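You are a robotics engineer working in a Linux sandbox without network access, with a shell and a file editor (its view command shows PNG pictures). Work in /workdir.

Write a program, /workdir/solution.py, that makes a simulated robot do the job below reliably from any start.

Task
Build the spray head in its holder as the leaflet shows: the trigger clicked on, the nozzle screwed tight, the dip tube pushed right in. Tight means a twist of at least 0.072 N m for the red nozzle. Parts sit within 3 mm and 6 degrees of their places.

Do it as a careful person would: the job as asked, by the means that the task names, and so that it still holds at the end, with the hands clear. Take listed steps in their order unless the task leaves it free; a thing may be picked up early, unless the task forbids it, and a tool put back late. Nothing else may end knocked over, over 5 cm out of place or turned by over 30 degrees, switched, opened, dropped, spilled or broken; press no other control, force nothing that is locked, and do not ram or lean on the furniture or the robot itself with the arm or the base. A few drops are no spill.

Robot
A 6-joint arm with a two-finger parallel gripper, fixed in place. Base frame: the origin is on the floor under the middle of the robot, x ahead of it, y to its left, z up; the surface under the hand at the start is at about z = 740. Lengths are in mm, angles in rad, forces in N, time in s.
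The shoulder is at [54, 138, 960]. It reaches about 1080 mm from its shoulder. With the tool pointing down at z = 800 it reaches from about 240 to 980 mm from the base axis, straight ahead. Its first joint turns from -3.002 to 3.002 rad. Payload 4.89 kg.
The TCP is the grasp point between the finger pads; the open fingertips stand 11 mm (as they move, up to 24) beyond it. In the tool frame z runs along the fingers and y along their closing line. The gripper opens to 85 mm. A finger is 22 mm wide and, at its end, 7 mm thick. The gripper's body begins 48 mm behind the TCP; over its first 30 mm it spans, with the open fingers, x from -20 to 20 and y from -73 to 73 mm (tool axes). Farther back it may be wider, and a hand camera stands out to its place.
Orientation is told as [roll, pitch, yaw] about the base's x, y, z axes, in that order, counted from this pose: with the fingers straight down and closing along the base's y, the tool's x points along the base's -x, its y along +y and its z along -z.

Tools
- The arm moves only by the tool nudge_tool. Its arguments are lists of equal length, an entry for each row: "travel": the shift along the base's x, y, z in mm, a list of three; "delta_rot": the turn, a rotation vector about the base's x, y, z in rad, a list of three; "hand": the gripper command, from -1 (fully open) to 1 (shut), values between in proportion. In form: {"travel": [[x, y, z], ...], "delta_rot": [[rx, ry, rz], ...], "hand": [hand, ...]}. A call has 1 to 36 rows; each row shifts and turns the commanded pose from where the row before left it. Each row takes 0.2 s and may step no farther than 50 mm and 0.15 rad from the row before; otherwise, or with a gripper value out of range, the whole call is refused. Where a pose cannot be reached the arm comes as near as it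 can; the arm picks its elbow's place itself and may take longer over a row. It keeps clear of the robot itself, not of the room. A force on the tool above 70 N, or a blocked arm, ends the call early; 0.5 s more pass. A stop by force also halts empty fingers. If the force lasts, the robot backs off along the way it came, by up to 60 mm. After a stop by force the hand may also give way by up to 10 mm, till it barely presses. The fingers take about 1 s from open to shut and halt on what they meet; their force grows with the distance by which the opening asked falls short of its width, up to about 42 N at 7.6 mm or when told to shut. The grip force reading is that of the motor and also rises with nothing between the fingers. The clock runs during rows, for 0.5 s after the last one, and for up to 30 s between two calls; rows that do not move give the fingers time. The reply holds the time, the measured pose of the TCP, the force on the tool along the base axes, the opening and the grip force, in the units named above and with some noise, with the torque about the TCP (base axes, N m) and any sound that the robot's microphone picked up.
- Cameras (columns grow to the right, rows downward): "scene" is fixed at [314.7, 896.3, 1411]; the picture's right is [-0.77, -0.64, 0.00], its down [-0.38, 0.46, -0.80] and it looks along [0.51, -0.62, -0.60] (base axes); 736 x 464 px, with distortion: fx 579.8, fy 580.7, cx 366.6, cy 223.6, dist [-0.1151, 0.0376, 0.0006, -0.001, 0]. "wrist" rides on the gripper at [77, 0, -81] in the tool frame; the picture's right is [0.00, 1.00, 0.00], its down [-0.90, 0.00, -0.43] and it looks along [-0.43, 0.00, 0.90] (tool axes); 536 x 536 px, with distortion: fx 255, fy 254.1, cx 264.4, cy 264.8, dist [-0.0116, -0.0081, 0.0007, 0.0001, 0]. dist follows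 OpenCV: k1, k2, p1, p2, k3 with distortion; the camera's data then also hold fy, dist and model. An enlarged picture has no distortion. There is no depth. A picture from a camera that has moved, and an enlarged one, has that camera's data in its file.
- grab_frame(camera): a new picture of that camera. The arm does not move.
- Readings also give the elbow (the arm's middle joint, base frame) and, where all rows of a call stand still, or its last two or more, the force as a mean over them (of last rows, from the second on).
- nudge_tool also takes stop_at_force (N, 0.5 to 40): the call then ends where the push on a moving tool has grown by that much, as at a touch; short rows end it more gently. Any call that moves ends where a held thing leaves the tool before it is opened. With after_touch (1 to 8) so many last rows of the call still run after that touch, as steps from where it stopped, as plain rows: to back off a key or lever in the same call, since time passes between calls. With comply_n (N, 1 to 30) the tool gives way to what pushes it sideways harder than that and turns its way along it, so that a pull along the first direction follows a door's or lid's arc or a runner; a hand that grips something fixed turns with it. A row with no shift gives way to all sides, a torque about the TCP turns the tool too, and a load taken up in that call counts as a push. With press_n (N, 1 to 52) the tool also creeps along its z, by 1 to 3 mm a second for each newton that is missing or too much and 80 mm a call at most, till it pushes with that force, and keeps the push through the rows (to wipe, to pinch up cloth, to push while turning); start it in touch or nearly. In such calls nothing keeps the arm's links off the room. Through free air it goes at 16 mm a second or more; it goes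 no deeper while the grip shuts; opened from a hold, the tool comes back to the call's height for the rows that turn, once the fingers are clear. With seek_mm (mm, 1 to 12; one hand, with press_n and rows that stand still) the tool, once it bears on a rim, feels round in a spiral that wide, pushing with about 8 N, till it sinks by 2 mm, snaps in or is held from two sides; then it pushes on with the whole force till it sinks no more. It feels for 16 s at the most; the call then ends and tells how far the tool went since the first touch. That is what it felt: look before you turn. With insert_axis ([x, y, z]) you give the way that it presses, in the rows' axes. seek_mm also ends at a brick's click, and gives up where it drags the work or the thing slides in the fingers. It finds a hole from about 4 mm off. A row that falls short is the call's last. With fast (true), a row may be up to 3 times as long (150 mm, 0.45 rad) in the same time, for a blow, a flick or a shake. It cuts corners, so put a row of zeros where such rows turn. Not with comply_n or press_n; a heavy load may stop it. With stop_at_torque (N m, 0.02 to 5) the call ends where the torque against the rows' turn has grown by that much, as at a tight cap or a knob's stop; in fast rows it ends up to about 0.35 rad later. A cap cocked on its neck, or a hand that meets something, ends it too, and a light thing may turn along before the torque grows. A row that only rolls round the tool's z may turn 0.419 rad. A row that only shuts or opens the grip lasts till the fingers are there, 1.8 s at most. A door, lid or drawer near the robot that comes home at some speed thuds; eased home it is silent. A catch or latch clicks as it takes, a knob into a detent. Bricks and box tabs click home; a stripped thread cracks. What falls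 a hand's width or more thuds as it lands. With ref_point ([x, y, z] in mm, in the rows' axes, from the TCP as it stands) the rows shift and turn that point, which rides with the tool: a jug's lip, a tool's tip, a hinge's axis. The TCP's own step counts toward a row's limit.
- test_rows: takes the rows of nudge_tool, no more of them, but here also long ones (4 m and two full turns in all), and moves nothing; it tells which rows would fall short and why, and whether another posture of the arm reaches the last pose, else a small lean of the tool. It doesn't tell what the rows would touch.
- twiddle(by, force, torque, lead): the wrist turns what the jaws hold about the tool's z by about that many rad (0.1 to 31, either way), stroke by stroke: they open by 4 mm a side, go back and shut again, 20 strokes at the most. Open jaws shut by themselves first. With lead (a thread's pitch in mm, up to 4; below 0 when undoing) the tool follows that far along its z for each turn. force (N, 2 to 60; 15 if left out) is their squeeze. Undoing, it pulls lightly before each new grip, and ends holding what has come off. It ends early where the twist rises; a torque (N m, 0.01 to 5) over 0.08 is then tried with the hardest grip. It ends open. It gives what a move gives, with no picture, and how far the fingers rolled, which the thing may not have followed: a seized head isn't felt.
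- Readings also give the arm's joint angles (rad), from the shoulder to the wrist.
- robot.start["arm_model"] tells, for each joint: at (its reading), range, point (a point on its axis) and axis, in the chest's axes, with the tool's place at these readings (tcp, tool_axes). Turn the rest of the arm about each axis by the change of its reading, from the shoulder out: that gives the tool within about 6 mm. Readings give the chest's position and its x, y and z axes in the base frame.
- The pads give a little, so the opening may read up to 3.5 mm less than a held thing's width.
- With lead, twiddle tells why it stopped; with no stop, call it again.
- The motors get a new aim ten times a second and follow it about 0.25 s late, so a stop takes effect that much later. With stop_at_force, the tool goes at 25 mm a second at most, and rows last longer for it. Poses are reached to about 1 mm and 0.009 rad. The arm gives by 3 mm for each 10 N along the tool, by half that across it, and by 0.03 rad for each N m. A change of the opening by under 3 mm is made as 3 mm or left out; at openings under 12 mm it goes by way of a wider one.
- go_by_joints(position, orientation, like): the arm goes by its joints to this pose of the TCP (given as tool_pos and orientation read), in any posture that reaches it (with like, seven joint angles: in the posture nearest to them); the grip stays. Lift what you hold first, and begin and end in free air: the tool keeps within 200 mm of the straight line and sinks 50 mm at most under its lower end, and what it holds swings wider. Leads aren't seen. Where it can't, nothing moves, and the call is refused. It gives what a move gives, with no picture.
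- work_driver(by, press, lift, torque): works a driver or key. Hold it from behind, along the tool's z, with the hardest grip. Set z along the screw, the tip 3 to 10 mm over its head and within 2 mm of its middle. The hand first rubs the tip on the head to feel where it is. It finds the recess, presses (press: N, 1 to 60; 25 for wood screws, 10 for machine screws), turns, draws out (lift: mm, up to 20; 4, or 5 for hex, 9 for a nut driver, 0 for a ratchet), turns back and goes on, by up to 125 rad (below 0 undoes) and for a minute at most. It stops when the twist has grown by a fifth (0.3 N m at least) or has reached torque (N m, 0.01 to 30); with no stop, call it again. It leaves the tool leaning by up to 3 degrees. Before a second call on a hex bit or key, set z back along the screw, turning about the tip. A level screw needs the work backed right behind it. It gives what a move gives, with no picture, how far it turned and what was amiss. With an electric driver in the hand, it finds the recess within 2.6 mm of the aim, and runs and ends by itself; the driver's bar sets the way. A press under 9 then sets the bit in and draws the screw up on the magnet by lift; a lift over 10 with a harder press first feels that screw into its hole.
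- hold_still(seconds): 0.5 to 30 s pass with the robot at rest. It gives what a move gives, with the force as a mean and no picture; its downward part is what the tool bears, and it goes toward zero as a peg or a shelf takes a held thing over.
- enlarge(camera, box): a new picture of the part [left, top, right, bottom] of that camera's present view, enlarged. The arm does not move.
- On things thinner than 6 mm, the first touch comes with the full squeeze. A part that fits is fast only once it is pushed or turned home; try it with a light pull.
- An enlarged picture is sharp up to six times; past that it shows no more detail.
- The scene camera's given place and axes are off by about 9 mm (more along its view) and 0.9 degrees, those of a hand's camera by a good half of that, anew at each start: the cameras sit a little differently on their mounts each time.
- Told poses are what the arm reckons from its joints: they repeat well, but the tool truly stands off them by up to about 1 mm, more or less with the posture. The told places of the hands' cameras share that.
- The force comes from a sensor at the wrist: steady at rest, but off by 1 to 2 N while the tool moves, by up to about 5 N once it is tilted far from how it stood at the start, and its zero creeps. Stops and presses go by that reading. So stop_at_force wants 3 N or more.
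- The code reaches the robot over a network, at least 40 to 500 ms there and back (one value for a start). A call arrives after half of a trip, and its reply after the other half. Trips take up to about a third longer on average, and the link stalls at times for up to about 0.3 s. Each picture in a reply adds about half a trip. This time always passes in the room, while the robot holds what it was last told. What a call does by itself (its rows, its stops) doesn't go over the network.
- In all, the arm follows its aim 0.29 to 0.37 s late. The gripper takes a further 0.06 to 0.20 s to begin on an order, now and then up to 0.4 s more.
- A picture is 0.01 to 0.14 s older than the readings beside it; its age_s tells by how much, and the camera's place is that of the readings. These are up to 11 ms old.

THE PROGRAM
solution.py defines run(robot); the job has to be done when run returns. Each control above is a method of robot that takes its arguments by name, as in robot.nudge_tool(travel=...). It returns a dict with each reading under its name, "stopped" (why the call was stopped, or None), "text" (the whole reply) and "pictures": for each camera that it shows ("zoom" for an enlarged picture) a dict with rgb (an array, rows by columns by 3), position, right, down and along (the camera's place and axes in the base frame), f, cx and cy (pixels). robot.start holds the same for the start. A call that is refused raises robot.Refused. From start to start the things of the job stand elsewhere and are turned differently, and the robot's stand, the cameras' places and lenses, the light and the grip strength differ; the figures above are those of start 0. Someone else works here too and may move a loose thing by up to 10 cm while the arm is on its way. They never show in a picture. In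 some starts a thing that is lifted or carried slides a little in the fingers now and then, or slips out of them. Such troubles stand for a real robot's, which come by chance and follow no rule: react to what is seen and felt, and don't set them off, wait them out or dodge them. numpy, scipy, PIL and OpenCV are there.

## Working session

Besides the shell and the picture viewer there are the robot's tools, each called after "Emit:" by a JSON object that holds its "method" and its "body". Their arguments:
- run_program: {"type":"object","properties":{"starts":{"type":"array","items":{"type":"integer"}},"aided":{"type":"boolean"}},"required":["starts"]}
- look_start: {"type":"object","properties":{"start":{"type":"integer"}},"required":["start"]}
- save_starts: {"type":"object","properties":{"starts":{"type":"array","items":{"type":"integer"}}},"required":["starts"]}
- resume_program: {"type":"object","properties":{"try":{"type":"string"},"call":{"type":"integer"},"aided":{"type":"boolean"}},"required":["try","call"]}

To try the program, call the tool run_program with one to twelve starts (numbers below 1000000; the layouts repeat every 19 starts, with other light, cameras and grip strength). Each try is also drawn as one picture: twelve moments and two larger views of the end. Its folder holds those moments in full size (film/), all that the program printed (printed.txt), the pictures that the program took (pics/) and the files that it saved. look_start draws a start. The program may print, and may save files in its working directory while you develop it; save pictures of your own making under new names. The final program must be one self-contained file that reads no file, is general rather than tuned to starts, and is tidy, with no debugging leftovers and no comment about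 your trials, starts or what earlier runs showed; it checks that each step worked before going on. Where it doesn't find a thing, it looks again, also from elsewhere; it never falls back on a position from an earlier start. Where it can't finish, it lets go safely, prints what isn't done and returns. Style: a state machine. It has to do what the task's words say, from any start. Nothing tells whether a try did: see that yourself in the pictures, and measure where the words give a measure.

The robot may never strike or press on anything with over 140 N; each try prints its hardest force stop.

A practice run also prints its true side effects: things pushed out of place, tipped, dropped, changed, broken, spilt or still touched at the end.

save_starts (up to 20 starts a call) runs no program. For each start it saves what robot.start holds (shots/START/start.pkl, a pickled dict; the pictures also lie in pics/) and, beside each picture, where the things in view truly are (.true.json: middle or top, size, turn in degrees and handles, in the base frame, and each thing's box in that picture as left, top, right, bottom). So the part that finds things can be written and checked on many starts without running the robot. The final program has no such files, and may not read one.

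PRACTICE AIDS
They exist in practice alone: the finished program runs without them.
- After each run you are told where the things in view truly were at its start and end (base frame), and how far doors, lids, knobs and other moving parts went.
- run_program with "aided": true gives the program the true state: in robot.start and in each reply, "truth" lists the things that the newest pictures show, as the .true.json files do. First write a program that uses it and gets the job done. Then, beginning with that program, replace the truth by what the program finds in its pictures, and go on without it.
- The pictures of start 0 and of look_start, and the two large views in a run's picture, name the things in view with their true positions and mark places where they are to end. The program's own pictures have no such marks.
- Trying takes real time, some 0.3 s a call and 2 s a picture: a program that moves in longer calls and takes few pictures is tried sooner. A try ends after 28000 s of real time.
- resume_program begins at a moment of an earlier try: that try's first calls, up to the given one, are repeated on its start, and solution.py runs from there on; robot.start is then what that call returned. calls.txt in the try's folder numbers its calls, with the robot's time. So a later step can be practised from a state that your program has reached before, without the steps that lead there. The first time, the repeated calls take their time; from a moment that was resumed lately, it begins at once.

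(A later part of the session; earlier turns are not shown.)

Emit:
{"method": "run_program", "body": {"starts": [111,112,113,114,115,116,117,118,119,120,121,122], "aided": true}}

```text
start 111: the program ran to its end; ended at 771 s after 385 calls; force stops 0; side effects: none; picture: runs/035_start111/film.png
truly, at the start (base frame, mm): spray head holder middle [628.0, 261.0, 772.0], turned 38.0 degrees; pump body middle [643.0, 516.0, 785.0], turned 120.0 degrees; steel spring middle [769.0, 16.0, 746.0], turned -95.0 degrees; blue piston middle [493.0, 187.0, 761.0], turned 160.0 degrees; orange swirl pin middle [627.0, 109.0, 759.0], turned -138.0 degrees; white dip tube middle [495.0, 72.0, 754.0], turned 98.0 degrees; green trigger middle [536.0, 436.0, 757.0], turned 6.0 degrees; red nozzle middle [715.0, 10.0, 760.0], turned -1.0 degrees; blue work board middle [623.0, 256.0, 755.0], turned -93.0 degrees
truly, at the end (base frame, mm): spray head holder middle [628.0, 261.0, 772.0], turned 38.0 degrees; pump body middle [587.0, 228.0, 809.0], turned 38.0 degrees; blue piston middle [586.0, 228.0, 819.0], turned 176.0 degrees; white dip tube middle [666.0, 291.0, 789.0], turned 38.0 degrees; green trigger middle [593.0, 233.0, 834.0], turned 38.0 degrees; red nozzle middle [568.0, 213.0, 844.0], turned -1.0 degrees; blue work board middle [623.0, 256.0, 755.0], turned -93.0 degrees; leaflet middle [924.0, 257.0, 873.0], turned -96.0 degrees
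setback: the part has left the fingers
setback: the part has left the fingers
done: the spray head is built

start 112: the program ran to its end; ended at 912 s after 437 calls; force stops 0; side effects: none; picture: runs/035_start112/film.png
truly, at the start (base frame, mm): spray head holder middle [740.0, 370.0, 772.0], turned -90.0 degrees; pump body middle [810.0, 650.0, 785.0], turned 76.0 degrees; steel spring middle [867.0, 322.0, 747.0], turned 105.0 degrees; blue piston middle [701.0, 168.0, 761.0], turned -13.0 degrees; orange swirl pin middle [645.0, 224.0, 759.0], turned 41.0 degrees; white dip tube middle [568.0, 195.0, 745.0], turned -91.0 degrees; green trigger middle [682.0, 533.0, 757.0], turned 65.0 degrees; red nozzle middle [841.0, 126.0, 760.0], turned -147.0 degrees; blue work board middle [720.0, 370.0, 755.0], turned -90.0 degrees
truly, at the end (base frame, mm): spray head holder middle [740.0, 370.0, 772.0], turned -90.0 degrees; pump body middle [741.0, 423.0, 809.0], turned -90.0 degrees; blue piston middle [741.0, 424.0, 819.0], turned 58.0 degrees; white dip tube middle [741.0, 322.0, 789.0], turned -90.0 degrees; green trigger middle [741.0, 416.0, 834.0], turned -90.0 degrees; red nozzle middle [741.0, 448.0, 844.0], turned -157.0 degrees; blue work board middle [720.0, 370.0, 755.0], turned -90.0 degrees; leaflet middle [1010.0, 340.0, 873.0], turned -96.0 degrees
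setback: the nozzle has moved
done: the spray head is built

start 113: the program ran to its end; ended at 930 s after 481 calls; force stops 0; side effects: none; picture: runs/035_start113/film.png
truly, at the start (base frame, mm): spray head holder middle [657.0, 324.0, 772.0], turned 85.0 degrees; pump body middle [732.0, 589.0, 785.0], turned -26.0 degrees; steel spring middle [550.0, 69.0, 756.0], turned -13.0 degrees; blue piston middle [460.0, 176.0, 747.0], turned -88.0 degrees; orange swirl pin middle [489.0, 237.0, 759.0], turned -39.0 degrees; white dip tube middle [537.0, 118.0, 754.0], turned 13.0 degrees; green trigger middle [537.0, 445.0, 757.0], turned -58.0 degrees; red nozzle middle [734.0, 77.0, 760.0], turned 145.0 degrees
truly, at the end (base frame, mm): spray head holder middle [657.0, 324.0, 772.0], turned 85.0 degrees; pump body middle [653.0, 271.0, 809.0], turned 85.0 degrees; blue piston middle [653.0, 270.0, 819.0], turned 86.0 degrees; white dip tube middle [661.0, 372.0, 789.0], turned 85.0 degrees; green trigger middle [654.0, 279.0, 834.0], turned 85.0 degrees; red nozzle middle [651.0, 246.0, 844.0], turned 144.0 degrees; leaflet middle [878.0, 270.0, 873.0], turned -89.0 degrees; blue work board middle [620.0, 320.0, 755.0], turned -90.0 degrees
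setback: the part has left the fingers
setback: the piston has moved
setback: the part has left the fingers
setback: the part has left the fingers
setback: the part has left the fingers
done: the spray head is built

start 114: the program ran to its end; ended at 1605 s after 703 calls; force stops 0; side effects: none; picture: runs/035_start114/film.png
truly, at the start (base frame, mm): spray head holder middle [768.0, 337.0, 772.0], turned 44.0 degrees; pump body middle [829.0, 519.0, 785.0], turned -112.0 degrees; steel spring middle [850.0, 79.0, 756.0], turned 36.0 degrees; blue piston middle [605.0, 269.0, 761.0], turned -31.0 degrees; orange swirl pin middle [779.0, 202.0, 759.0], turned 38.0 degrees; white dip tube middle [679.0, 194.0, 757.0], turned -170.0 degrees; green trigger middle [705.0, 527.0, 757.0], turned 171.0 degrees; red nozzle middle [810.0, 110.0, 760.0], turned -90.0 degrees; blue work board middle [720.0, 370.0, 755.0], turned -90.0 degrees
truly, at the end (base frame, mm): spray head holder middle [768.0, 337.0, 772.0], turned 44.0 degrees; pump body middle [730.0, 301.0, 809.0], turned 45.0 degrees; blue piston middle [729.0, 300.0, 819.0], turned 9.0 degrees; white dip tube middle [713.0, 235.0, 754.0], turned 159.0 degrees; green trigger middle [736.0, 306.0, 834.0], turned 45.0 degrees; red nozzle middle [713.0, 283.0, 844.0], turned 16.0 degrees; blue work board middle [720.0, 370.0, 755.0], turned -90.0 degrees; leaflet middle [997.0, 462.0, 873.0], turned -93.0 degrees
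setback: the part has left the fingers
setback: the part has left the fingers
setback: the part has left the fingers
setback: the part has left the fingers
setback: the nozzle is not in its place
setback: the part has left the fingers
setback: there is no room to grip the tube
setback: there is no room to grip the tube
setback: there is no room to grip the tube
setback: there is no room to grip the tube
setback: there is no room to grip the tube
setback: there is no room to grip the tube
setback: there is no room to grip the tube
setback: there is no room to grip the tube
not done: tube

start 115: the program ran to its end; ended at 1169 s after 561 calls; force stops 0; side effects: none; picture: runs/035_start115/film.png
truly, at the start (base frame, mm): spray head holder middle [586.0, 299.0, 772.0], turned 125.0 degrees; pump body middle [741.0, 481.0, 785.0], turned 73.0 degrees; steel spring middle [636.0, -9.0, 756.0], turned 131.0 degrees; blue piston middle [742.0, 185.0, 761.0], turned -160.0 degrees; orange swirl pin middle [672.0, 77.0, 759.0], turned -151.0 degrees; white dip tube middle [539.0, 62.0, 762.0], turned 46.0 degrees; green trigger middle [572.0, 468.0, 757.0], turned -12.0 degrees; red nozzle middle [743.0, 1.0, 760.0], turned -143.0 degrees; blue work board middle [620.0, 270.0, 755.0], turned -90.0 degrees
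truly, at the end (base frame, mm): spray head holder middle [587.0, 299.0, 772.0], turned 125.0 degrees; pump body middle [618.0, 257.0, 809.0], turned 125.0 degrees; blue piston middle [618.0, 256.0, 819.0], turned 150.0 degrees; white dip tube middle [559.0, 339.0, 789.0], turned 126.0 degrees; green trigger middle [614.0, 263.0, 834.0], turned 125.0 degrees; red nozzle middle [632.0, 236.0, 844.0], turned 130.0 degrees; blue work board middle [620.0, 270.0, 755.0], turned -90.0 degrees; leaflet middle [907.0, 234.0, 873.0], turned -84.0 degrees
setback: the spring has moved
setback: the part has left the fingers
setback: the part has left the fingers
setback: the trigger is not in its place
setback: the trigger is not home
setback: the part has left the fingers
setback: the part has left the fingers
done: the spray head is built

start 116: the program ran to its end; ended at 905 s after 457 calls; force stops 0; side effects: none; picture: runs/035_start116/film.png
truly, at the start (base frame, mm): spray head holder middle [735.0, 361.0, 772.0], turned 93.0 degrees; pump body middle [815.0, 511.0, 785.0], turned 16.0 degrees; steel spring middle [666.0, 44.0, 756.0], turned 173.0 degrees; blue piston middle [844.0, 228.0, 761.0], turned -86.0 degrees; orange swirl pin middle [696.0, 94.0, 759.0], turned 144.0 degrees; white dip tube middle [585.0, 76.0, 752.0], turned 120.0 degrees; green trigger middle [689.0, 532.0, 757.0], turned -165.0 degrees; red nozzle middle [789.0, 52.0, 760.0], turned 165.0 degrees
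truly, at the end (base frame, mm): spray head holder middle [735.0, 361.0, 772.0], turned 94.0 degrees; pump body middle [738.0, 308.0, 809.0], turned 93.0 degrees; blue piston middle [738.0, 307.0, 819.0], turned -15.0 degrees; white dip tube middle [732.0, 409.0, 789.0], turned 93.0 degrees; green trigger middle [738.0, 316.0, 834.0], turned 93.0 degrees; red nozzle middle [740.0, 283.0, 844.0], turned 155.0 degrees; blue work board middle [720.0, 320.0, 755.0], turned -90.0 degrees; leaflet middle [1031.0, 340.0, 873.0], turned -95.0 degrees
setback: the part has left the fingers
setback: the part has left the fingers
setback: the part has left the fingers
setback: the nozzle has moved
setback: the part has left the fingers
done: the spray head is built

start 117: the program ran to its end; ended at 1003 s after 499 calls; force stops 0; side effects: none; picture: runs/035_start117/film.png
truly, at the start (base frame, mm): spray head holder middle [590.0, 320.0, 772.0], turned -90.0 degrees; pump body middle [584.0, 638.0, 785.0], turned 101.0 degrees; steel spring middle [718.0, 302.0, 746.0], turned 132.0 degrees; blue piston middle [549.0, 135.0, 761.0], turned 53.0 degrees; orange swirl pin middle [702.0, 252.0, 759.0], turned -17.0 degrees; white dip tube middle [489.0, 179.0, 766.0], turned 82.0 degrees; green trigger middle [495.0, 513.0, 765.0], turned -90.0 degrees; red nozzle middle [725.0, 16.0, 750.0], turned -114.0 degrees; blue work board middle [570.0, 320.0, 755.0], turned -90.0 degrees
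truly, at the end (base frame, mm): spray head holder middle [590.0, 320.0, 772.0], turned -90.0 degrees; pump body middle [590.0, 373.0, 809.0], turned -90.0 degrees; blue piston middle [590.0, 374.0, 819.0], turned 135.0 degrees; white dip tube middle [590.0, 272.0, 789.0], turned -90.0 degrees; green trigger middle [591.0, 365.0, 834.0], turned -89.0 degrees; red nozzle middle [590.0, 398.0, 844.0], turned -83.0 degrees; blue work board middle [570.0, 320.0, 755.0], turned -90.0 degrees; leaflet middle [851.0, 344.0, 873.0], turned -97.0 degrees
setback: the spring has moved
setback: the part has left the fingers
setback: the part has left the fingers
setback: the part has left the fingers
done: the spray head is built

start 118: the program ran to its end; ended at 923 s after 483 calls; force stops 0; side effects: none; picture: runs/035_start118/film.png
truly, at the start (base frame, mm): spray head holder middle [620.0, 342.0, 772.0], turned 89.0 degrees; pump body middle [713.0, 656.0, 785.0], turned 51.0 degrees; steel spring middle [587.0, 94.0, 756.0], turned -96.0 degrees; blue piston middle [754.0, 179.0, 761.0], turned 113.0 degrees; orange swirl pin middle [506.0, 288.0, 759.0], turned -90.0 degrees; white dip tube middle [517.0, 158.0, 752.0], turned 175.0 degrees; green trigger middle [593.0, 599.0, 757.0], turned 132.0 degrees; red nozzle middle [722.0, 124.0, 760.0], turned 89.0 degrees
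truly, at the end (base frame, mm): spray head holder middle [620.0, 341.0, 772.0], turned 89.0 degrees; pump body middle [619.0, 289.0, 809.0], turned 89.0 degrees; blue piston middle [618.0, 288.0, 819.0], turned -168.0 degrees; white dip tube middle [621.0, 390.0, 789.0], turned 89.0 degrees; green trigger middle [619.0, 296.0, 834.0], turned 88.0 degrees; red nozzle middle [618.0, 264.0, 844.0], turned 63.0 degrees; blue work board middle [620.0, 370.0, 755.0], turned -90.0 degrees; leaflet middle [925.0, 454.0, 873.0], turned -98.0 degrees
setback: the part has left the fingers
setback: the part has left the fingers
setback: the part has left the fingers
setback: the part has left the fingers
setback: the part has left the fingers
setback: the part has left the fingers
done: the spray head is built

start 119: the program ran to its end; ended at 929 s after 423 calls; force stops 0; side effects: none; picture: runs/035_start119/film.png
truly, at the start (base frame, mm): spray head holder middle [574.0, 315.0, 772.0], turned -61.0 degrees; pump body middle [607.0, 584.0, 785.0], turned -18.0 degrees; steel spring middle [457.0, 68.0, 756.0], turned -154.0 degrees; blue piston middle [481.0, 130.0, 761.0], turned -3.0 degrees; orange swirl pin middle [492.0, 96.0, 759.0], turned 115.0 degrees; white dip tube middle [466.0, 173.0, 752.0], turned -174.0 degrees; green trigger middle [523.0, 514.0, 757.0], turned 165.0 degrees; red nozzle middle [728.0, 58.0, 750.0], turned 89.0 degrees; blue work board middle [565.0, 317.0, 755.0], turned -90.0 degrees; leaflet middle [866.0, 402.0, 873.0], turned -95.0 degrees
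truly, at the end (base frame, mm): spray head holder middle [574.0, 316.0, 772.0], turned -61.0 degrees; pump body middle [548.0, 362.0, 809.0], turned -60.0 degrees; blue piston middle [548.0, 363.0, 819.0], turned -55.0 degrees; white dip tube middle [598.0, 274.0, 789.0], turned -61.0 degrees; green trigger middle [552.0, 355.0, 834.0], turned -61.0 degrees; red nozzle middle [536.0, 383.0, 844.0], turned 131.0 degrees; blue work board middle [566.0, 317.0, 755.0], turned -90.0 degrees; leaflet middle [866.0, 402.0, 873.0], turned -95.0 degrees
setback: the spring has moved
setback: the part has left the fingers
done: the spray head is built

start 120: the program ran to its end; ended at 806 s after 399 calls; force stops 0; side effects: none; picture: runs/035_start120/film.png
truly, at the start (base frame, mm): spray head holder middle [634.0, 350.0, 772.0], turned 36.0 degrees; pump body middle [639.0, 610.0, 785.0], turned 179.0 degrees; steel spring middle [610.0, 44.0, 756.0], turned 6.0 degrees; blue piston middle [741.0, 159.0, 761.0], turned -18.0 degrees; orange swirl pin middle [602.0, 115.0, 759.0], turned -53.0 degrees; white dip tube middle [541.0, 182.0, 754.0], turned -172.0 degrees; green trigger middle [529.0, 554.0, 757.0], turned 81.0 degrees; red nozzle middle [672.0, 70.0, 760.0], turned 20.0 degrees
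truly, at the end (base frame, mm): spray head holder middle [634.0, 350.0, 772.0], turned 36.0 degrees; pump body middle [592.0, 319.0, 809.0], turned 36.0 degrees; blue piston middle [591.0, 318.0, 819.0], turned 6.0 degrees; white dip tube middle [674.0, 378.0, 789.0], turned 36.0 degrees; green trigger middle [598.0, 324.0, 834.0], turned 36.0 degrees; red nozzle middle [572.0, 305.0, 844.0], turned 5.0 degrees; blue work board middle [613.0, 321.0, 755.0], turned -90.0 degrees; leaflet middle [891.0, 269.0, 873.0], turned -84.0 degrees
setback: the part has left the fingers
setback: the part has left the fingers
setback: the trigger is not in its place
setback: the part has left the fingers
done: the spray head is built

start 121: the program ran to its end; ended at 1497 s after 747 calls; force stops 0; side effects: none; picture: runs/035_start121/film.png
truly, at the start (base frame, mm): spray head holder middle [790.0, 420.0, 772.0], turned -90.0 degrees; pump body middle [851.0, 687.0, 785.0], turned -99.0 degrees; steel spring middle [738.0, 162.0, 756.0], turned 31.0 degrees; blue piston middle [848.0, 198.0, 761.0], turned -54.0 degrees; orange swirl pin middle [861.0, 406.0, 759.0], turned 137.0 degrees; white dip tube middle [660.0, 188.0, 754.0], turned 106.0 degrees; green trigger middle [717.0, 644.0, 757.0], turned -55.0 degrees; red nozzle middle [841.0, 143.0, 760.0], turned 155.0 degrees
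truly, at the end (base frame, mm): spray head holder middle [790.0, 420.0, 772.0], turned -90.0 degrees; pump body middle [791.0, 473.0, 809.0], turned -90.0 degrees; blue piston middle [791.0, 473.0, 819.0], turned 172.0 degrees; white dip tube middle [790.0, 371.0, 789.0], turned -90.0 degrees; green trigger middle [791.0, 465.0, 834.0], turned -89.0 degrees; red nozzle middle [791.0, 498.0, 844.0], turned -178.0 degrees; blue work board middle [770.0, 420.0, 755.0], turned -90.0 degrees; leaflet middle [1068.0, 469.0, 873.0], turned -102.0 degrees
setback: the part has left the fingers
setback: the part has left the fingers
setback: the part has left the fingers
setback: the part has left the fingers
done: the spray head is built

start 122: the program ran to its end; ended at 1311 s after 635 calls; force stops 0; side effects: none; picture: runs/035_start122/film.png
truly, at the start (base frame, mm): spray head holder middle [699.0, 351.0, 772.0], turned -78.0 degrees; pump body middle [687.0, 553.0, 785.0], turned 6.0 degrees; steel spring middle [615.0, 41.0, 756.0], turned -123.0 degrees; blue piston middle [546.0, 182.0, 761.0], turned 37.0 degrees; orange swirl pin middle [725.0, 88.0, 759.0], turned 81.0 degrees; white dip tube middle [590.0, 138.0, 764.0], turned -90.0 degrees; green trigger middle [631.0, 500.0, 757.0], turned 5.0 degrees; red nozzle middle [834.0, 38.0, 750.0], turned -95.0 degrees; blue work board middle [670.0, 320.0, 755.0], turned -90.0 degrees
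truly, at the end (base frame, mm): spray head holder middle [699.0, 351.0, 772.0], turned -78.0 degrees; pump body middle [689.0, 403.0, 809.0], turned -78.0 degrees; blue piston middle [688.0, 404.0, 819.0], turned 125.0 degrees; white dip tube middle [709.0, 304.0, 789.0], turned -78.0 degrees; green trigger middle [691.0, 396.0, 834.0], turned -78.0 degrees; red nozzle middle [684.0, 427.0, 844.0], turned 177.0 degrees; blue work board middle [670.0, 320.0, 755.0], turned -90.0 degrees; leaflet middle [929.0, 315.0, 873.0], turned -91.0 degrees
setback: the part has left the fingers
setback: the body is not in its place
setback: the part has left the fingers
setback: the part has left the fingers
setback: the pin is not in its place
setback: the pin has moved
setback: the part has left the fingers
done: the spray head is built
```

```bash
cd /workdir && ls runs | tail -20 && wc -l src/*.py solution.py && tail -60 runs/035_start114/debug.txt
```

```text
031_start208
031_start209
031_start210
031_start211
032_start200
032_start210
033_start210
034_start210
035_start111
035_start112
035_start113
035_start114
035_start115
035_start116
035_start117
035_start118
035_start119
035_start120
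035_start121
035_start122
   253 src/a_geom.py
   260 src/b_fit.py
   325 src/c_world.py
   160 src/d_arm.py
   266 src/e_plan.py
   542 src/f_job.py
  1911 solution.py
  3717 total
[583] STATE survey tube t=1293 cpu=286
[595]   scan tube ['0.69+0.92@[714. 235.]', '0.61+0.72@[737. 226.]', '0.57+0.84@[719. 233.]', '0.49+0.82@[716. 234.]', '0.91+0.90@[714. 235.]'] TRUE [713.0, 235.0, 754.0] yaw 159.0 tilt 23
[595] survey {'board': array([722., 370., 759.]), 'leaflet': array([1001.,  461.,  873.]), 'holder': array([769., 336., 772.]), 'body': array([731., 301., 810.]), 'spring': array([731., 302., 801.]), 'piston': array([730., 300., 820.]), 'trigger': array([736., 307., 836.]), 'pin': array([712., 284., 842.]), 'nozzle': array([713., 283., 846.]), 'tube': array([737., 226., 754.])}
[595] STATE find tube t=1312 cpu=295
[602]   examine ['0.47(0.93/0.0/1)', '-0.49(0.62/-0.1/-7)', '0.43(0.92/0.0/1)', '0.42(0.91/0.0/1)']
[602] study tube [] 0.93 [784.27 207.43 752.55] x->-98.5 z[-0.933  0.359  0.02 ] middle [713.37 234.74 754.05] TRUE [713.0, 235.0, 754.0] yaw 159.0 tilt 23
[602] STATE plan tube t=1330 cpu=303
[602] setback: there is no room to grip the tube
[602] STATE recover tube t=1330 cpu=304
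[603] STATE find tube t=1341 cpu=304
[603] STATE survey tube t=1341 cpu=304
[615]   scan tube ['0.43+0.36@[472. 120.]', '0.88+0.93@[714. 235.]', '0.38+0.40@[480.  64.]', '0.86+0.91@[714. 235.]', '0.86+0.93@[714. 235.]'] TRUE [713.0, 235.0, 754.0] yaw 159.0 tilt 23
[615] survey {'board': array([722., 370., 759.]), 'leaflet': array([1001.,  462.,  873.]), 'holder': array([769., 336., 772.]), 'body': array([731., 301., 810.]), 'spring': array([731., 302., 801.]), 'piston': array([730., 300., 820.]), 'trigger': array([736., 307., 836.]), 'pin': array([712., 284., 842.]), 'nozzle': array([713., 283., 846.]), 'tube': array([714., 235., 755.])}
[615] STATE find tube t=1360 cpu=314
[622]   examine ['0.49(0.89/0.0/0)', '-0.06(0.73/-0.0/-4)', '0.48(0.88/0.0/0)', '0.44(0.85/0.0/-1)']
[622] study tube [] 0.886 [785.3  207.47 752.13] x->-123.1 z[-0.933  0.359  0.023] middle [714.4  234.78 753.88] TRUE [713.0, 235.0, 754.0] yaw 159.0 tilt 23
[622] STATE plan tube t=1380 cpu=323
[622] setback: there is no room to grip the tube
[622] STATE recover tube t=1380 cpu=324
[623] STATE find tube t=1391 cpu=324
[623] STATE survey tube t=1391 cpu=324
[635]   scan tube ['0.43+0.92@[715. 234.]', '0.88+0.94@[714. 235.]', '0.87+0.95@[714. 234.]', '0.86+0.93@[714. 235.]', '0.85+0.71@[713. 235.]'] TRUE [713.0, 235.0, 754.0] yaw 159.0 tilt 23
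[635] survey {'board': array([722., 370., 759.]), 'leaflet': array([1002.,  461.,  873.]), 'holder': array([769., 336., 772.]), 'body': array([731., 301., 810.]), 'spring': array([731., 302., 801.]), 'piston': array([730., 300., 820.]), 'trigger': array([736., 307., 836.]), 'pin': array([712., 284., 842.]), 'nozzle': array([713., 283., 846.]), 'tube': array([714., 235., 755.])}
[635] STATE find tube t=1409 cpu=336
[642]   examine ['0.50(0.89/0.0/1)', '-0.05(0.74/-0.1/-4)', '0.51(0.89/0.0/1)', '0.51(0.89/0.0/1)']
[642] study tube [] 0.891 [785.36 207.16 752.35] x->73.0 z[-0.932  0.361  0.021] middle [714.5  234.56 753.97] TRUE [713.0, 235.0, 754.0] yaw 159.0 tilt 23
[642] STATE plan tube t=1429 cpu=348
[642] setback: there is no room to grip the tube
[642] STATE recover tube t=1429 cpu=350
[643] STATE find tube t=1445 cpu=350
[643] STATE survey tube t=1445 cpu=350
[655]   scan tube ['0.67+0.92@[714. 235.]', '0.59+0.81@[722. 231.]', '0.55+0.73@[736. 226.]', '0.49+0.87@[716. 234.]', '0.45+0.34@[490.  93.]'] TRUE [713.0, 235.0, 754.0] yaw 159.0 tilt 23
[655] survey {'board': array([722., 370., 759.]), 'leaflet': array([1001.,  462.,  873.]), 'holder': array([769., 336., 772.]), 'body': array([731., 301., 810.]), 'spring': array([731., 302., 801.]), 'piston': array([730., 300., 820.]), 'trigger': array([736., 307., 836.]), 'pin': array([712., 284., 842.]), 'nozzle': array([713., 283., 846.]), 'tube': array([736., 226., 754.])}
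[655] STATE find tube t=1464 cpu=361
[662]   examine ['0.48(0.90/0.0/1)', '-0.20(0.51/-0.0/-3)', '-0.10(0.91/0.0/2)', '0.48(0.91/0.0/1)']
[662] study tube [] 0.904 [784.26 207.41 752.57] x->-120.4 z[-0.933  0.36   0.02 ] middle [713.35 234.74 754.06] TRUE [713.0, 235.0, 754.0] yaw 159.0 tilt 23
[662] STATE plan tube t=1484 cpu=372
[662] setback: there is no room to grip the tube
[662] STATE recover tube t=1484 cpu=373
[663] STATE find tube t=1498 cpu=373
[663] STATE survey tube t=1498 cpu=373
[675]   scan tube ['0.65+0.91@[714. 235.]', '0.42+0.42@[472. 132.]', '0.40+0.44@[481.  68.]', '0.89+0.92@[714. 235.]', '0.88+0.93@[714. 235.]'] TRUE [713.0, 235.0, 754.0] yaw 159.0 tilt 23
[675] survey {'board': array([722., 370., 759.]), 'leaflet': array([1001.,  461.,  873.]), 'holder': array([769., 336., 772.]), 'body': array([731., 301., 810.]), 'spring': array([731., 302., 801.]), 'piston': array([730., 300., 820.]), 'trigger': array([736., 307., 836.]), 'pin': array([712., 284., 842.]), 'nozzle': array([713., 283., 846.]), 'tube': array([481.,  68., 745.])}
[675] STATE find tube t=1519 cpu=383
[677]   scan tube ['0.31+0.59@[742. 234.]', '0.31+0.56@[739. 223.]'] TRUE [713.0, 235.0, 754.0] yaw 159.0 tilt 23
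[682]   examine ['0.41(0.90/0.0/2)', '-0.11(0.67/-0.0/-3)', '0.41(0.90/0.0/2)', '-0.48(0.69/0.1/-7)']
[682] study tube [] 0.905 [784.42 206.97 751.8 ] x->141.7 z[-0.932  0.362  0.026] middle [713.61 234.51 753.74] TRUE [713.0, 235.0, 754.0] yaw 159.0 tilt 23
[682] STATE plan tube t=1541 cpu=393
[682] setback: there is no room to grip the tube
[682] STATE recover tube t=1541 cpu=394
[683] STATE find tube t=1553 cpu=394
[683] STATE survey tube t=1553 cpu=394
[695]   scan tube ['0.44+0.92@[714. 235.]', '0.88+0.94@[714. 235.]', '0.88+0.95@[714. 235.]', '0.87+0.95@[714. 235.]', '0.87+0.75@[713. 236.]'] TRUE [713.0, 235.0, 754.0] yaw 159.0 tilt 23
[695] survey {'board': array([722., 370., 759.]), 'leaflet': array([1002.,  461.,  873.]), 'holder': array([769., 336., 772.]), 'body': array([731., 301., 810.]), 'spring': array([731., 302., 801.]), 'piston': array([730., 300., 820.]), 'trigger': array([736., 307., 836.]), 'pin': array([712., 284., 842.]), 'nozzle': array([713., 283., 846.]), 'tube': array([714., 235., 755.])}
[695] STATE find tube t=1570 cpu=404
[702]   examine ['0.47(0.86/0.0/1)', '-0.04(0.72/-0.0/-4)', '0.48(0.87/0.0/1)', '0.49(0.87/0.0/1)']
[702] study tube [] 0.873 [785.35 207.38 752.35] x->74.2 z[-0.933  0.36   0.021] middle [714.47 234.74 753.96] TRUE [713.0, 235.0, 754.0] yaw 159.0 tilt 23
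[702] STATE plan tube t=1589 cpu=417
[702] setback: there is no room to grip the tube
[702] STATE give_up tube t=1589 cpu=418
```

```bash
cd /workdir && cat src/e_plan.py
```

```text
# ---------------------------------------------------------------- grasps and free room

# hand: its pose in the part's frame; fits: whether the part can be built in while held like this;
# flaw: how much less firm it is than a grip in the middle of the pads.
Grasp = namedtuple("Grasp", "hand width fits flaw")
Hold = namedtuple("Hold", "merit pose grasp opening")
SPINS = np.arange(24) * np.pi / 12

# Attitudes from which the trigger topples onto its belly.
TOPPLING = [turn(0.8, 0, 0) @ ON_BELLY, turn(-0.8, 0, 0) @ ON_BELLY, turn(0, 1.64, 0)]


def leaning(lean, spin=0.0):
    return turn(0, 0, spin) @ turn(0, -lean, 0)


def pinches(point, width, frame=UPRIGHT, depth=0.0, offsets=(0,), fits=False):
    """Grasps that come down a frame's z and close along its y, with the fingertips at a depth beyond a point.

    There are two (the camera on either side) for each offset of the pads from that point.
    """
    hand = shift(*point) @ frame @ backed(hand_at((0, 0, 0)), tip_reach(width) - depth)
    return [Grasp(hand @ shift(offset, 0, 0) @ turn(0, 0, side), width, fits and not offset, 1.5 * bool(offset))
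            for offset in offsets for side in (0, np.pi)]


def round_grasps(name, length, depth):
    """From above, slanted (to stand it up or lay it down), across and end to end. length: of its thick piece."""
    radius, _, height = SHAPES[name].corners.max(0)
    top, width = (0, 0, length - depth), 2 * radius
    slant, reach, aside = min(9.4, length - 8.8), min(radius - 1.6, 5), length / 2 + 3
    return (pinches(top, width, offsets=(0, 7.5, -7.5), fits=True)[::2]
            + pinches(top, width, leaning(0.35))
            + pinches((radius - 9.2, 0, slant), width, leaning(np.pi / 4))
            + pinches((radius - 9.2, 0, length - slant), width, leaning(3 * np.pi / 4))
            + pinches((0, 0, length / 2), width, leaning(np.pi / 2), reach, (0, aside, -aside))
            + pinches((0, 0, height / 2), height, leaning(np.pi / 2) @ turn(0, 0, np.pi / 2), reach, (0, 8, -8)))


def possible(name, grasps):
    """Those grasps in which nothing but the pads touches the part."""
    return [grasp for grasp in grasps
            if box_gap(apply(inv(grasp.hand), SHAPES[name].skin), hand_boxes(grasp.width + 1, grasp.width + 6)) > 0]


GRASPS = {name: possible(name, sum(groups, [])) for name, groups in {
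    "body": [pinches((-3, 0, 20), 24, leaning(lean), fits=abs(lean) < 0.4) for lean in np.arange(-8, 8) * 0.39]
    + [pinches((0, 0, z), 15, leaning(lean, spin), depth)
       for z, lean, depth in ((54, 0.4, 0), (54, 0.8, 0), (60, 1.57, 4), (62, 2.3, 5)) for spin in SPINS[::2]]
    + [pinches((53, 0, 16.5), 33, side @ leaning(lean), 5) for side in ON_SIDE + [UPRIGHT] for lean in (-0.6, 0, 0.6)],
    "spring": [round_grasps("spring", 13.6, 6)],
    "piston": [round_grasps("piston", 18, 4.5)],
    "trigger": [pinches((-8, 0, 4), 23.2, leaning(lean), fits=True) for lean in (0, 0.18, 0.367)]
    + [pinches((-8, 0, 6.6), 23.2, leaning(lean), 2) for lean in (-0.3, 0.9, 1.57, 2.9, 3.34, 3.8)]
    + [pinches((-7, 0, 5), 23.2, leaning(2.49))]
    + [pinches((x, 0, 14.8), 15, leaning(lean), 4) for x in (17, 27) for lean in (-0.2, 0.3, 0.8)]
    + [pinches((x, 0, z), 5.2, leaning(slope) @ side, -1.5)
       for x, z, slope in ((17, 14.8, 0.01), (37.2, 17.4, 0.26)) for side in ON_SIDE],
    "pin": [round_grasps("pin", 20, 4.2)],
    "nozzle": [round_grasps("nozzle", 22, 13)],
    "tube": [pinches((0, 0, z), 6, leaning(np.pi / 2), 3, fits=40 < z < 65)
             for z in (49, 56, 63, 43, 25, 36, 76, 93, 110)],
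}.items()}


def likenesses(name, pose):
    """The poses in which a part looks the same."""
    if not KINDS[name].is_round:
        return [pose]
    axis = pose[:3, 2]
    ends = [placed(pose[:3, 3], heading(axis), angle_between(axis, UP))]
    if name in ("spring", "pin"):
        ends.append(ends[0] @ shift(*2 * SHAPES[name].middle) @ turn(np.pi, 0, 0))
    return [end @ turn(0, 0, spin) for end in ends for spin in (SPINS if abs(axis[2]) > 0.5 else [0])]


def effort(hold, place):
    """Grows with the way and the turn from one hold to another."""
    change = split(place.pose @ place.grasp.hand) - split(hold.pose @ hold.grasp.hand)
    return norm(change[:3]) / 200 + 0.4 * abs(change[6])


class Space:
    """The free room between the known things, leaving out the one that is to be handled."""

    def __init__(self, world, without=None):
        self.world = world
        points = np.concatenate([apply(pose, SHAPES[name].skin[::4 if name == "leaflet" else 1])
                                 for name, pose in world.poses.items() if name != without])
        self.points = points[points[:, 2] > world.ground(points) + 0.5]

    def over_ground(self, hand, boxes):
        corners = boxes[:, list(product((0, 1), (2, 3), (4, 5)))].reshape(-1, 3)
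        corners = apply(hand, np.r_[corners, corners * (1, -1, 1)])
        return (corners[:, 2] - self.world.ground(corners, 2)).min()

    def gap(self, hand, boxes):
        """How near the hand and the wrist come to the things, up to 15 mm."""
        joints = posture(hand).joints
        tall = self.points[self.points[:, 2] > joints[:, 2].min() - 80]
        wrist = min(norm(tall[:, None] - joints, axis=2).min(initial=80), joints[:, 2].min() - BOARD_Z) - 65
        return min(box_gap(apply(inv(hand), self.points), boxes), wrist)

    def standoff(self, hand, opening):
        """How far the hand must back off along its axis to stand in free air, and be free to rise from there."""
        boxes = hand_boxes(0, opening)
        for distance in range(15, 100, 4):
            if all(self.gap(raised(backed(hand, distance), height), boxes) > 9 for height in (0, 20, 45)):
                return distance
        return 100

    def best_hold(self, poses, grasp, least, sink):
        """The pose at which the hand has most room for this grasp and for coming and going, or None.

        least is the room that will do, and sink how far the fingertips may reach into the ground.
        """
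        best = None
        for pose in poses:
            hand = pose @ grasp.hand
            if not (reachable(hand) and reachable(raised(hand, 30)) and reachable(backed(hand, 30))):
                continue
            arm, lean = posture(hand), angle_between(hand[:3, 2], -UP)
            ease = -grasp.flaw - 0.5 * abs(arm.roll) - 3 * lean - max(0, arm.stretch - 790) / 10
            ease -= 3 * self.world.snags_at(hand)
            ways = [backed(hand, distance) for distance in (0, 7, 16, 30, 55)]
            ways += [raised(hand, height) for height in (10, 25) if lean > 0.1]
            for spare in (9, 5.5):
                opening = max(grasp.width + spare, 13)
                boxes, room = hand_boxes(grasp.width, opening), min(spare, 7)
                enough = max(least, best.merit - ease if best else least)
                if room < enough or self.over_ground(hand, boxes) < -sink:
                    continue
                for way in ways:
                    room = min(room, self.gap(way, boxes)) if room >= enough else room
                if room >= enough:
                    best = Hold(room + ease, pose, grasp, opening)
        return best

    def holds(self, poses, grasps, least=2.0, sink=0.3):
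        """The holds that these grasps allow, the best first."""
        holds = [self.best_hold(poses, grasp, least, sink) for grasp in grasps]
        return sorted(filter(None, holds), key=lambda hold: -hold.merit)

    def lifted(self, poses, boxes, least):
        """A row of poses, raised into one hump that is just clear of the things and least above the ground."""
        count, needs = np.arange(len(poses)), np.array(poses)[:, 2, 3]
        ramps = 20 * (abs(count - count[:, None]) - 1).clip(0)
        while needs.max() < 1100:
            levels = (needs - ramps).max(1)
            levels = np.minimum(np.maximum.accumulate(levels), np.maximum.accumulate(levels[::-1])[::-1])
            way = [raised(pose, level - pose[2, 3]) for pose, level in zip(poses, levels)]
            blocked = [self.over_ground(pose, boxes) < least or self.gap(pose, boxes) < 9 for pose in way]
            if not any(blocked):
                return way
            needs = np.where(blocked, levels + 10, needs)
        return []

    def route(self, start, goal, boxes):
        """The corners of a way that keeps as low as is clear."""
        least = 32 if norm((goal - start)[:2, 3]) > 40 else 8
        reach = max(812, posture(start).stretch, posture(goal).stretch) + 1
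        for line in ([start, goal], [start, self.detour(start, goal), goal]):
            poses = [start] + [pose for a, b in zip(line, line[1:]) for pose in between(a, b, 15)]
            way = self.lifted(poses, boxes, least)
            if way and all(posture(pose).stretch < reach for pose in way):
                steps = np.diff([split(pose) for pose in [start] + way + [goal]], axis=0)
                bends = norm([steps[:-1], steps[1:], steps[1:] - steps[:-1]], axis=2).min(0) > 0.01
                return [pose for pose, bend in zip(way, bends) if bend] + [goal]
        raise Setback("there is no clear way")

    def detour(self, start, goal):
        """A pose half way, drawn toward the robot but not toward the table's edge."""
        poses = [start] + between(start, goal, 15)
        middle = poses[len(poses) // 2]
        room = np.clip(apply(inv(self.world.poses["board"]), middle[:3, 3])[0] + 70, 0, 90)
        return shift(*unit((SHOULDER - middle[:3, 3]) * (1, 1, 0)) * room) @ middle

    def viewpoint(self, point, height, back, left, boxes):
        """A hand pose from which the camera sees a point; it shifts toward the robot, or else away, as need be."""
        yaw = heading(point - SHOULDER) - 0.15
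        for more, lean in product([*range(0, 300, 15), *range(-15, -150, -15)], (0, 0.15, 0.3, 0.45, 0.6)):
            hand = hand_at((0, 0, 0), yaw, lean)
            eye = apply(placed((*point[:2], BOARD_Z), yaw), (-back - more, left, height))
            hand[:3, 3] = eye - apply(hand, CAMERA_ON_HAND[:3, 3])
            across, down, along = apply(inv(hand @ CAMERA_ON_HAND), point)
            if (-0.62 < down / along < 0.05 and abs(across) < 0.55 * along and reachable(hand)
                    and self.over_ground(hand, boxes) > 40 and self.gap(hand, boxes) > 14):
                return hand
        raise Setback("there is no place to look from")

    def resting_poses(self, name, stance, near):
        """Poses in which a part could rest on the board, with room round it and within easy reach."""
        things = cKDTree(self.points[self.points[:, 2] > BOARD_Z + 1, :2])
        grid = [(x, y, 0) for x in range(-90, 91, 15) for y in range(-260, 261, 15)]
        spots = apply(self.world.poses["board"], grid)
        merit = (np.minimum(things.query(spots[:, :2])[0], 75) - 0.08 * norm(spots - near, axis=1)
                 - 0.5 * (norm(spots[:, :2], axis=1) - 780).clip(0) - (self.world.beyond_board(spots) + 75).clip(0))
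        chosen, poses = [], []
        for spot in spots[np.argsort(-merit)]:
            if len(chosen) < 4 and all(norm(spot - other) > 60 for other in chosen):
                chosen.append(spot)
        for spot, yaw in product(chosen, SPINS[:1] if KINDS[name].is_round and stance is UPRIGHT else SPINS[::2]):
            pose = self.world.standing(name, turn(0, 0, yaw) @ stance, spot)
            points = apply(pose, SHAPES[name].skin[::5])
            if things.query(points[:, :2])[0].min() > 12 and self.world.beyond_board(points).max() < -10:
                poses.append(pose)
        return poses

    def releases(self, name, pose, grasp):
        """The holds at which this grasp can let a part go so that it comes to rest at a pose."""
        holds = self.holds(likenesses(name, pose), [grasp], sink=3.5)
        if holds or name != "trigger" or not np.allclose(pose[2, :3], ON_BELLY[2, :3]):
            return holds
        middle, yaw = apply(pose, SHAPES[name].middle), turn(0, 0, heading(pose[:3, 0]))
        tipped = [self.world.standing(name, yaw @ stance, middle) for stance in TOPPLING]
        return [hold._replace(merit=hold.merit - 3) for hold in self.holds(tipped, [grasp])]

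    def grippable(self, name, poses, grasps):
        """Pairs of a merit and a pose from which one of the grasps can take the part, the best first."""
        rated = [(hold.merit, pose) for pose in poses for hold in self.holds(likenesses(name, pose), grasps)[:1]]
        return sorted(rated, key=lambda entry: -entry[0])

    def regrasps(self, name, holds, wanted):
        """Pairs of a hold and a place to put the part down, which lead on to one of the wanted grasps.

        The search runs backward: first the stances that the wanted grasps can take it from, then those one further.
        """
        pending = [self.resting_poses(name, stance, self.world.middle(name)) for stance in KINDS[name].stances]
        while holds and wanted and pending:
            rated = [self.grippable(name, poses, wanted) for poses in pending]
            pending, pairs = [poses for poses, useful in zip(pending, rated) if not useful], []
            for hold in holds:
                if not pairs or hold.merit > pairs[0][0].merit - 2:
                    pairs += [(hold, place._replace(merit=place.merit + merit - effort(hold, place)))
                              for useful in rated for merit, pose in useful[:24]
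                              for place in self.releases(name, pose, hold.grasp)]
            if pairs:
                return pairs
            wanted = [grasp for grasp in GRASPS[name]
                      if any(self.releases(name, pose, grasp) for useful in rated for _, pose in useful[:24:3])]
        return []

    def shove(self, name):
        """The first and the last pose of shut fingers that push a part out of a corner, or None."""
        world, shape, boxes = self.world, SHAPES[name], hand_boxes(0, 0)
        skin = apply(world.poses[name], shape.skin)
        target = apply(world.poses[name], shape.ends[-1][0] if shape.ends else shape.middle)
        bottom, top = skin[:, 2].min(), skin[norm((skin - target)[:, :2], axis=1) < 11, 2].max()
        things = cKDTree(self.points[self.points[:, 2] > bottom + 2, :2])
        ways = np.array([(length * np.cos(a), length * np.sin(a), 0) for length in (14, 26) for a in SPINS])
        to_edge = world.beyond_board(target + ways) * np.sign(world.beyond_board(target))
        rooms = 2 / (1 / things.query((target + ways)[:, :2])[0].clip(1, 60) + 1 / to_edge.clip(1, 60))
        heights = [z for z in world.ground(target) + np.array((1.5, 4, 7, 10, 13.5)) if z < top - 0.3]
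        for k, z in sorted(product(range(len(ways)), heights), key=lambda option: option[1] / 3 - rooms[option[0]]):
            for side in SPINS[::6]:
                hand = hand_at((*target[:2], z + tip_reach(0)), heading(ways[k]) + side)
                backs = [shift(*-distance * unit(ways[k])) @ hand for distance in range(8, 100, 2)]
                first = next((pose for pose in backs if box_gap(apply(inv(pose), skin), boxes) > 2), backs[-1])
                poses = [raised(first, height) for height in (40, 20, 8)]
                poses += [shift(*share * ways[k]) @ first for share in np.linspace(0, 1.15, 5)]
                if all(reachable(pose) and self.over_ground(pose, boxes) > 1 and self.gap(pose, boxes) > 1.5
                       for pose in poses):
                    return first, poses[-1]
        return None
```

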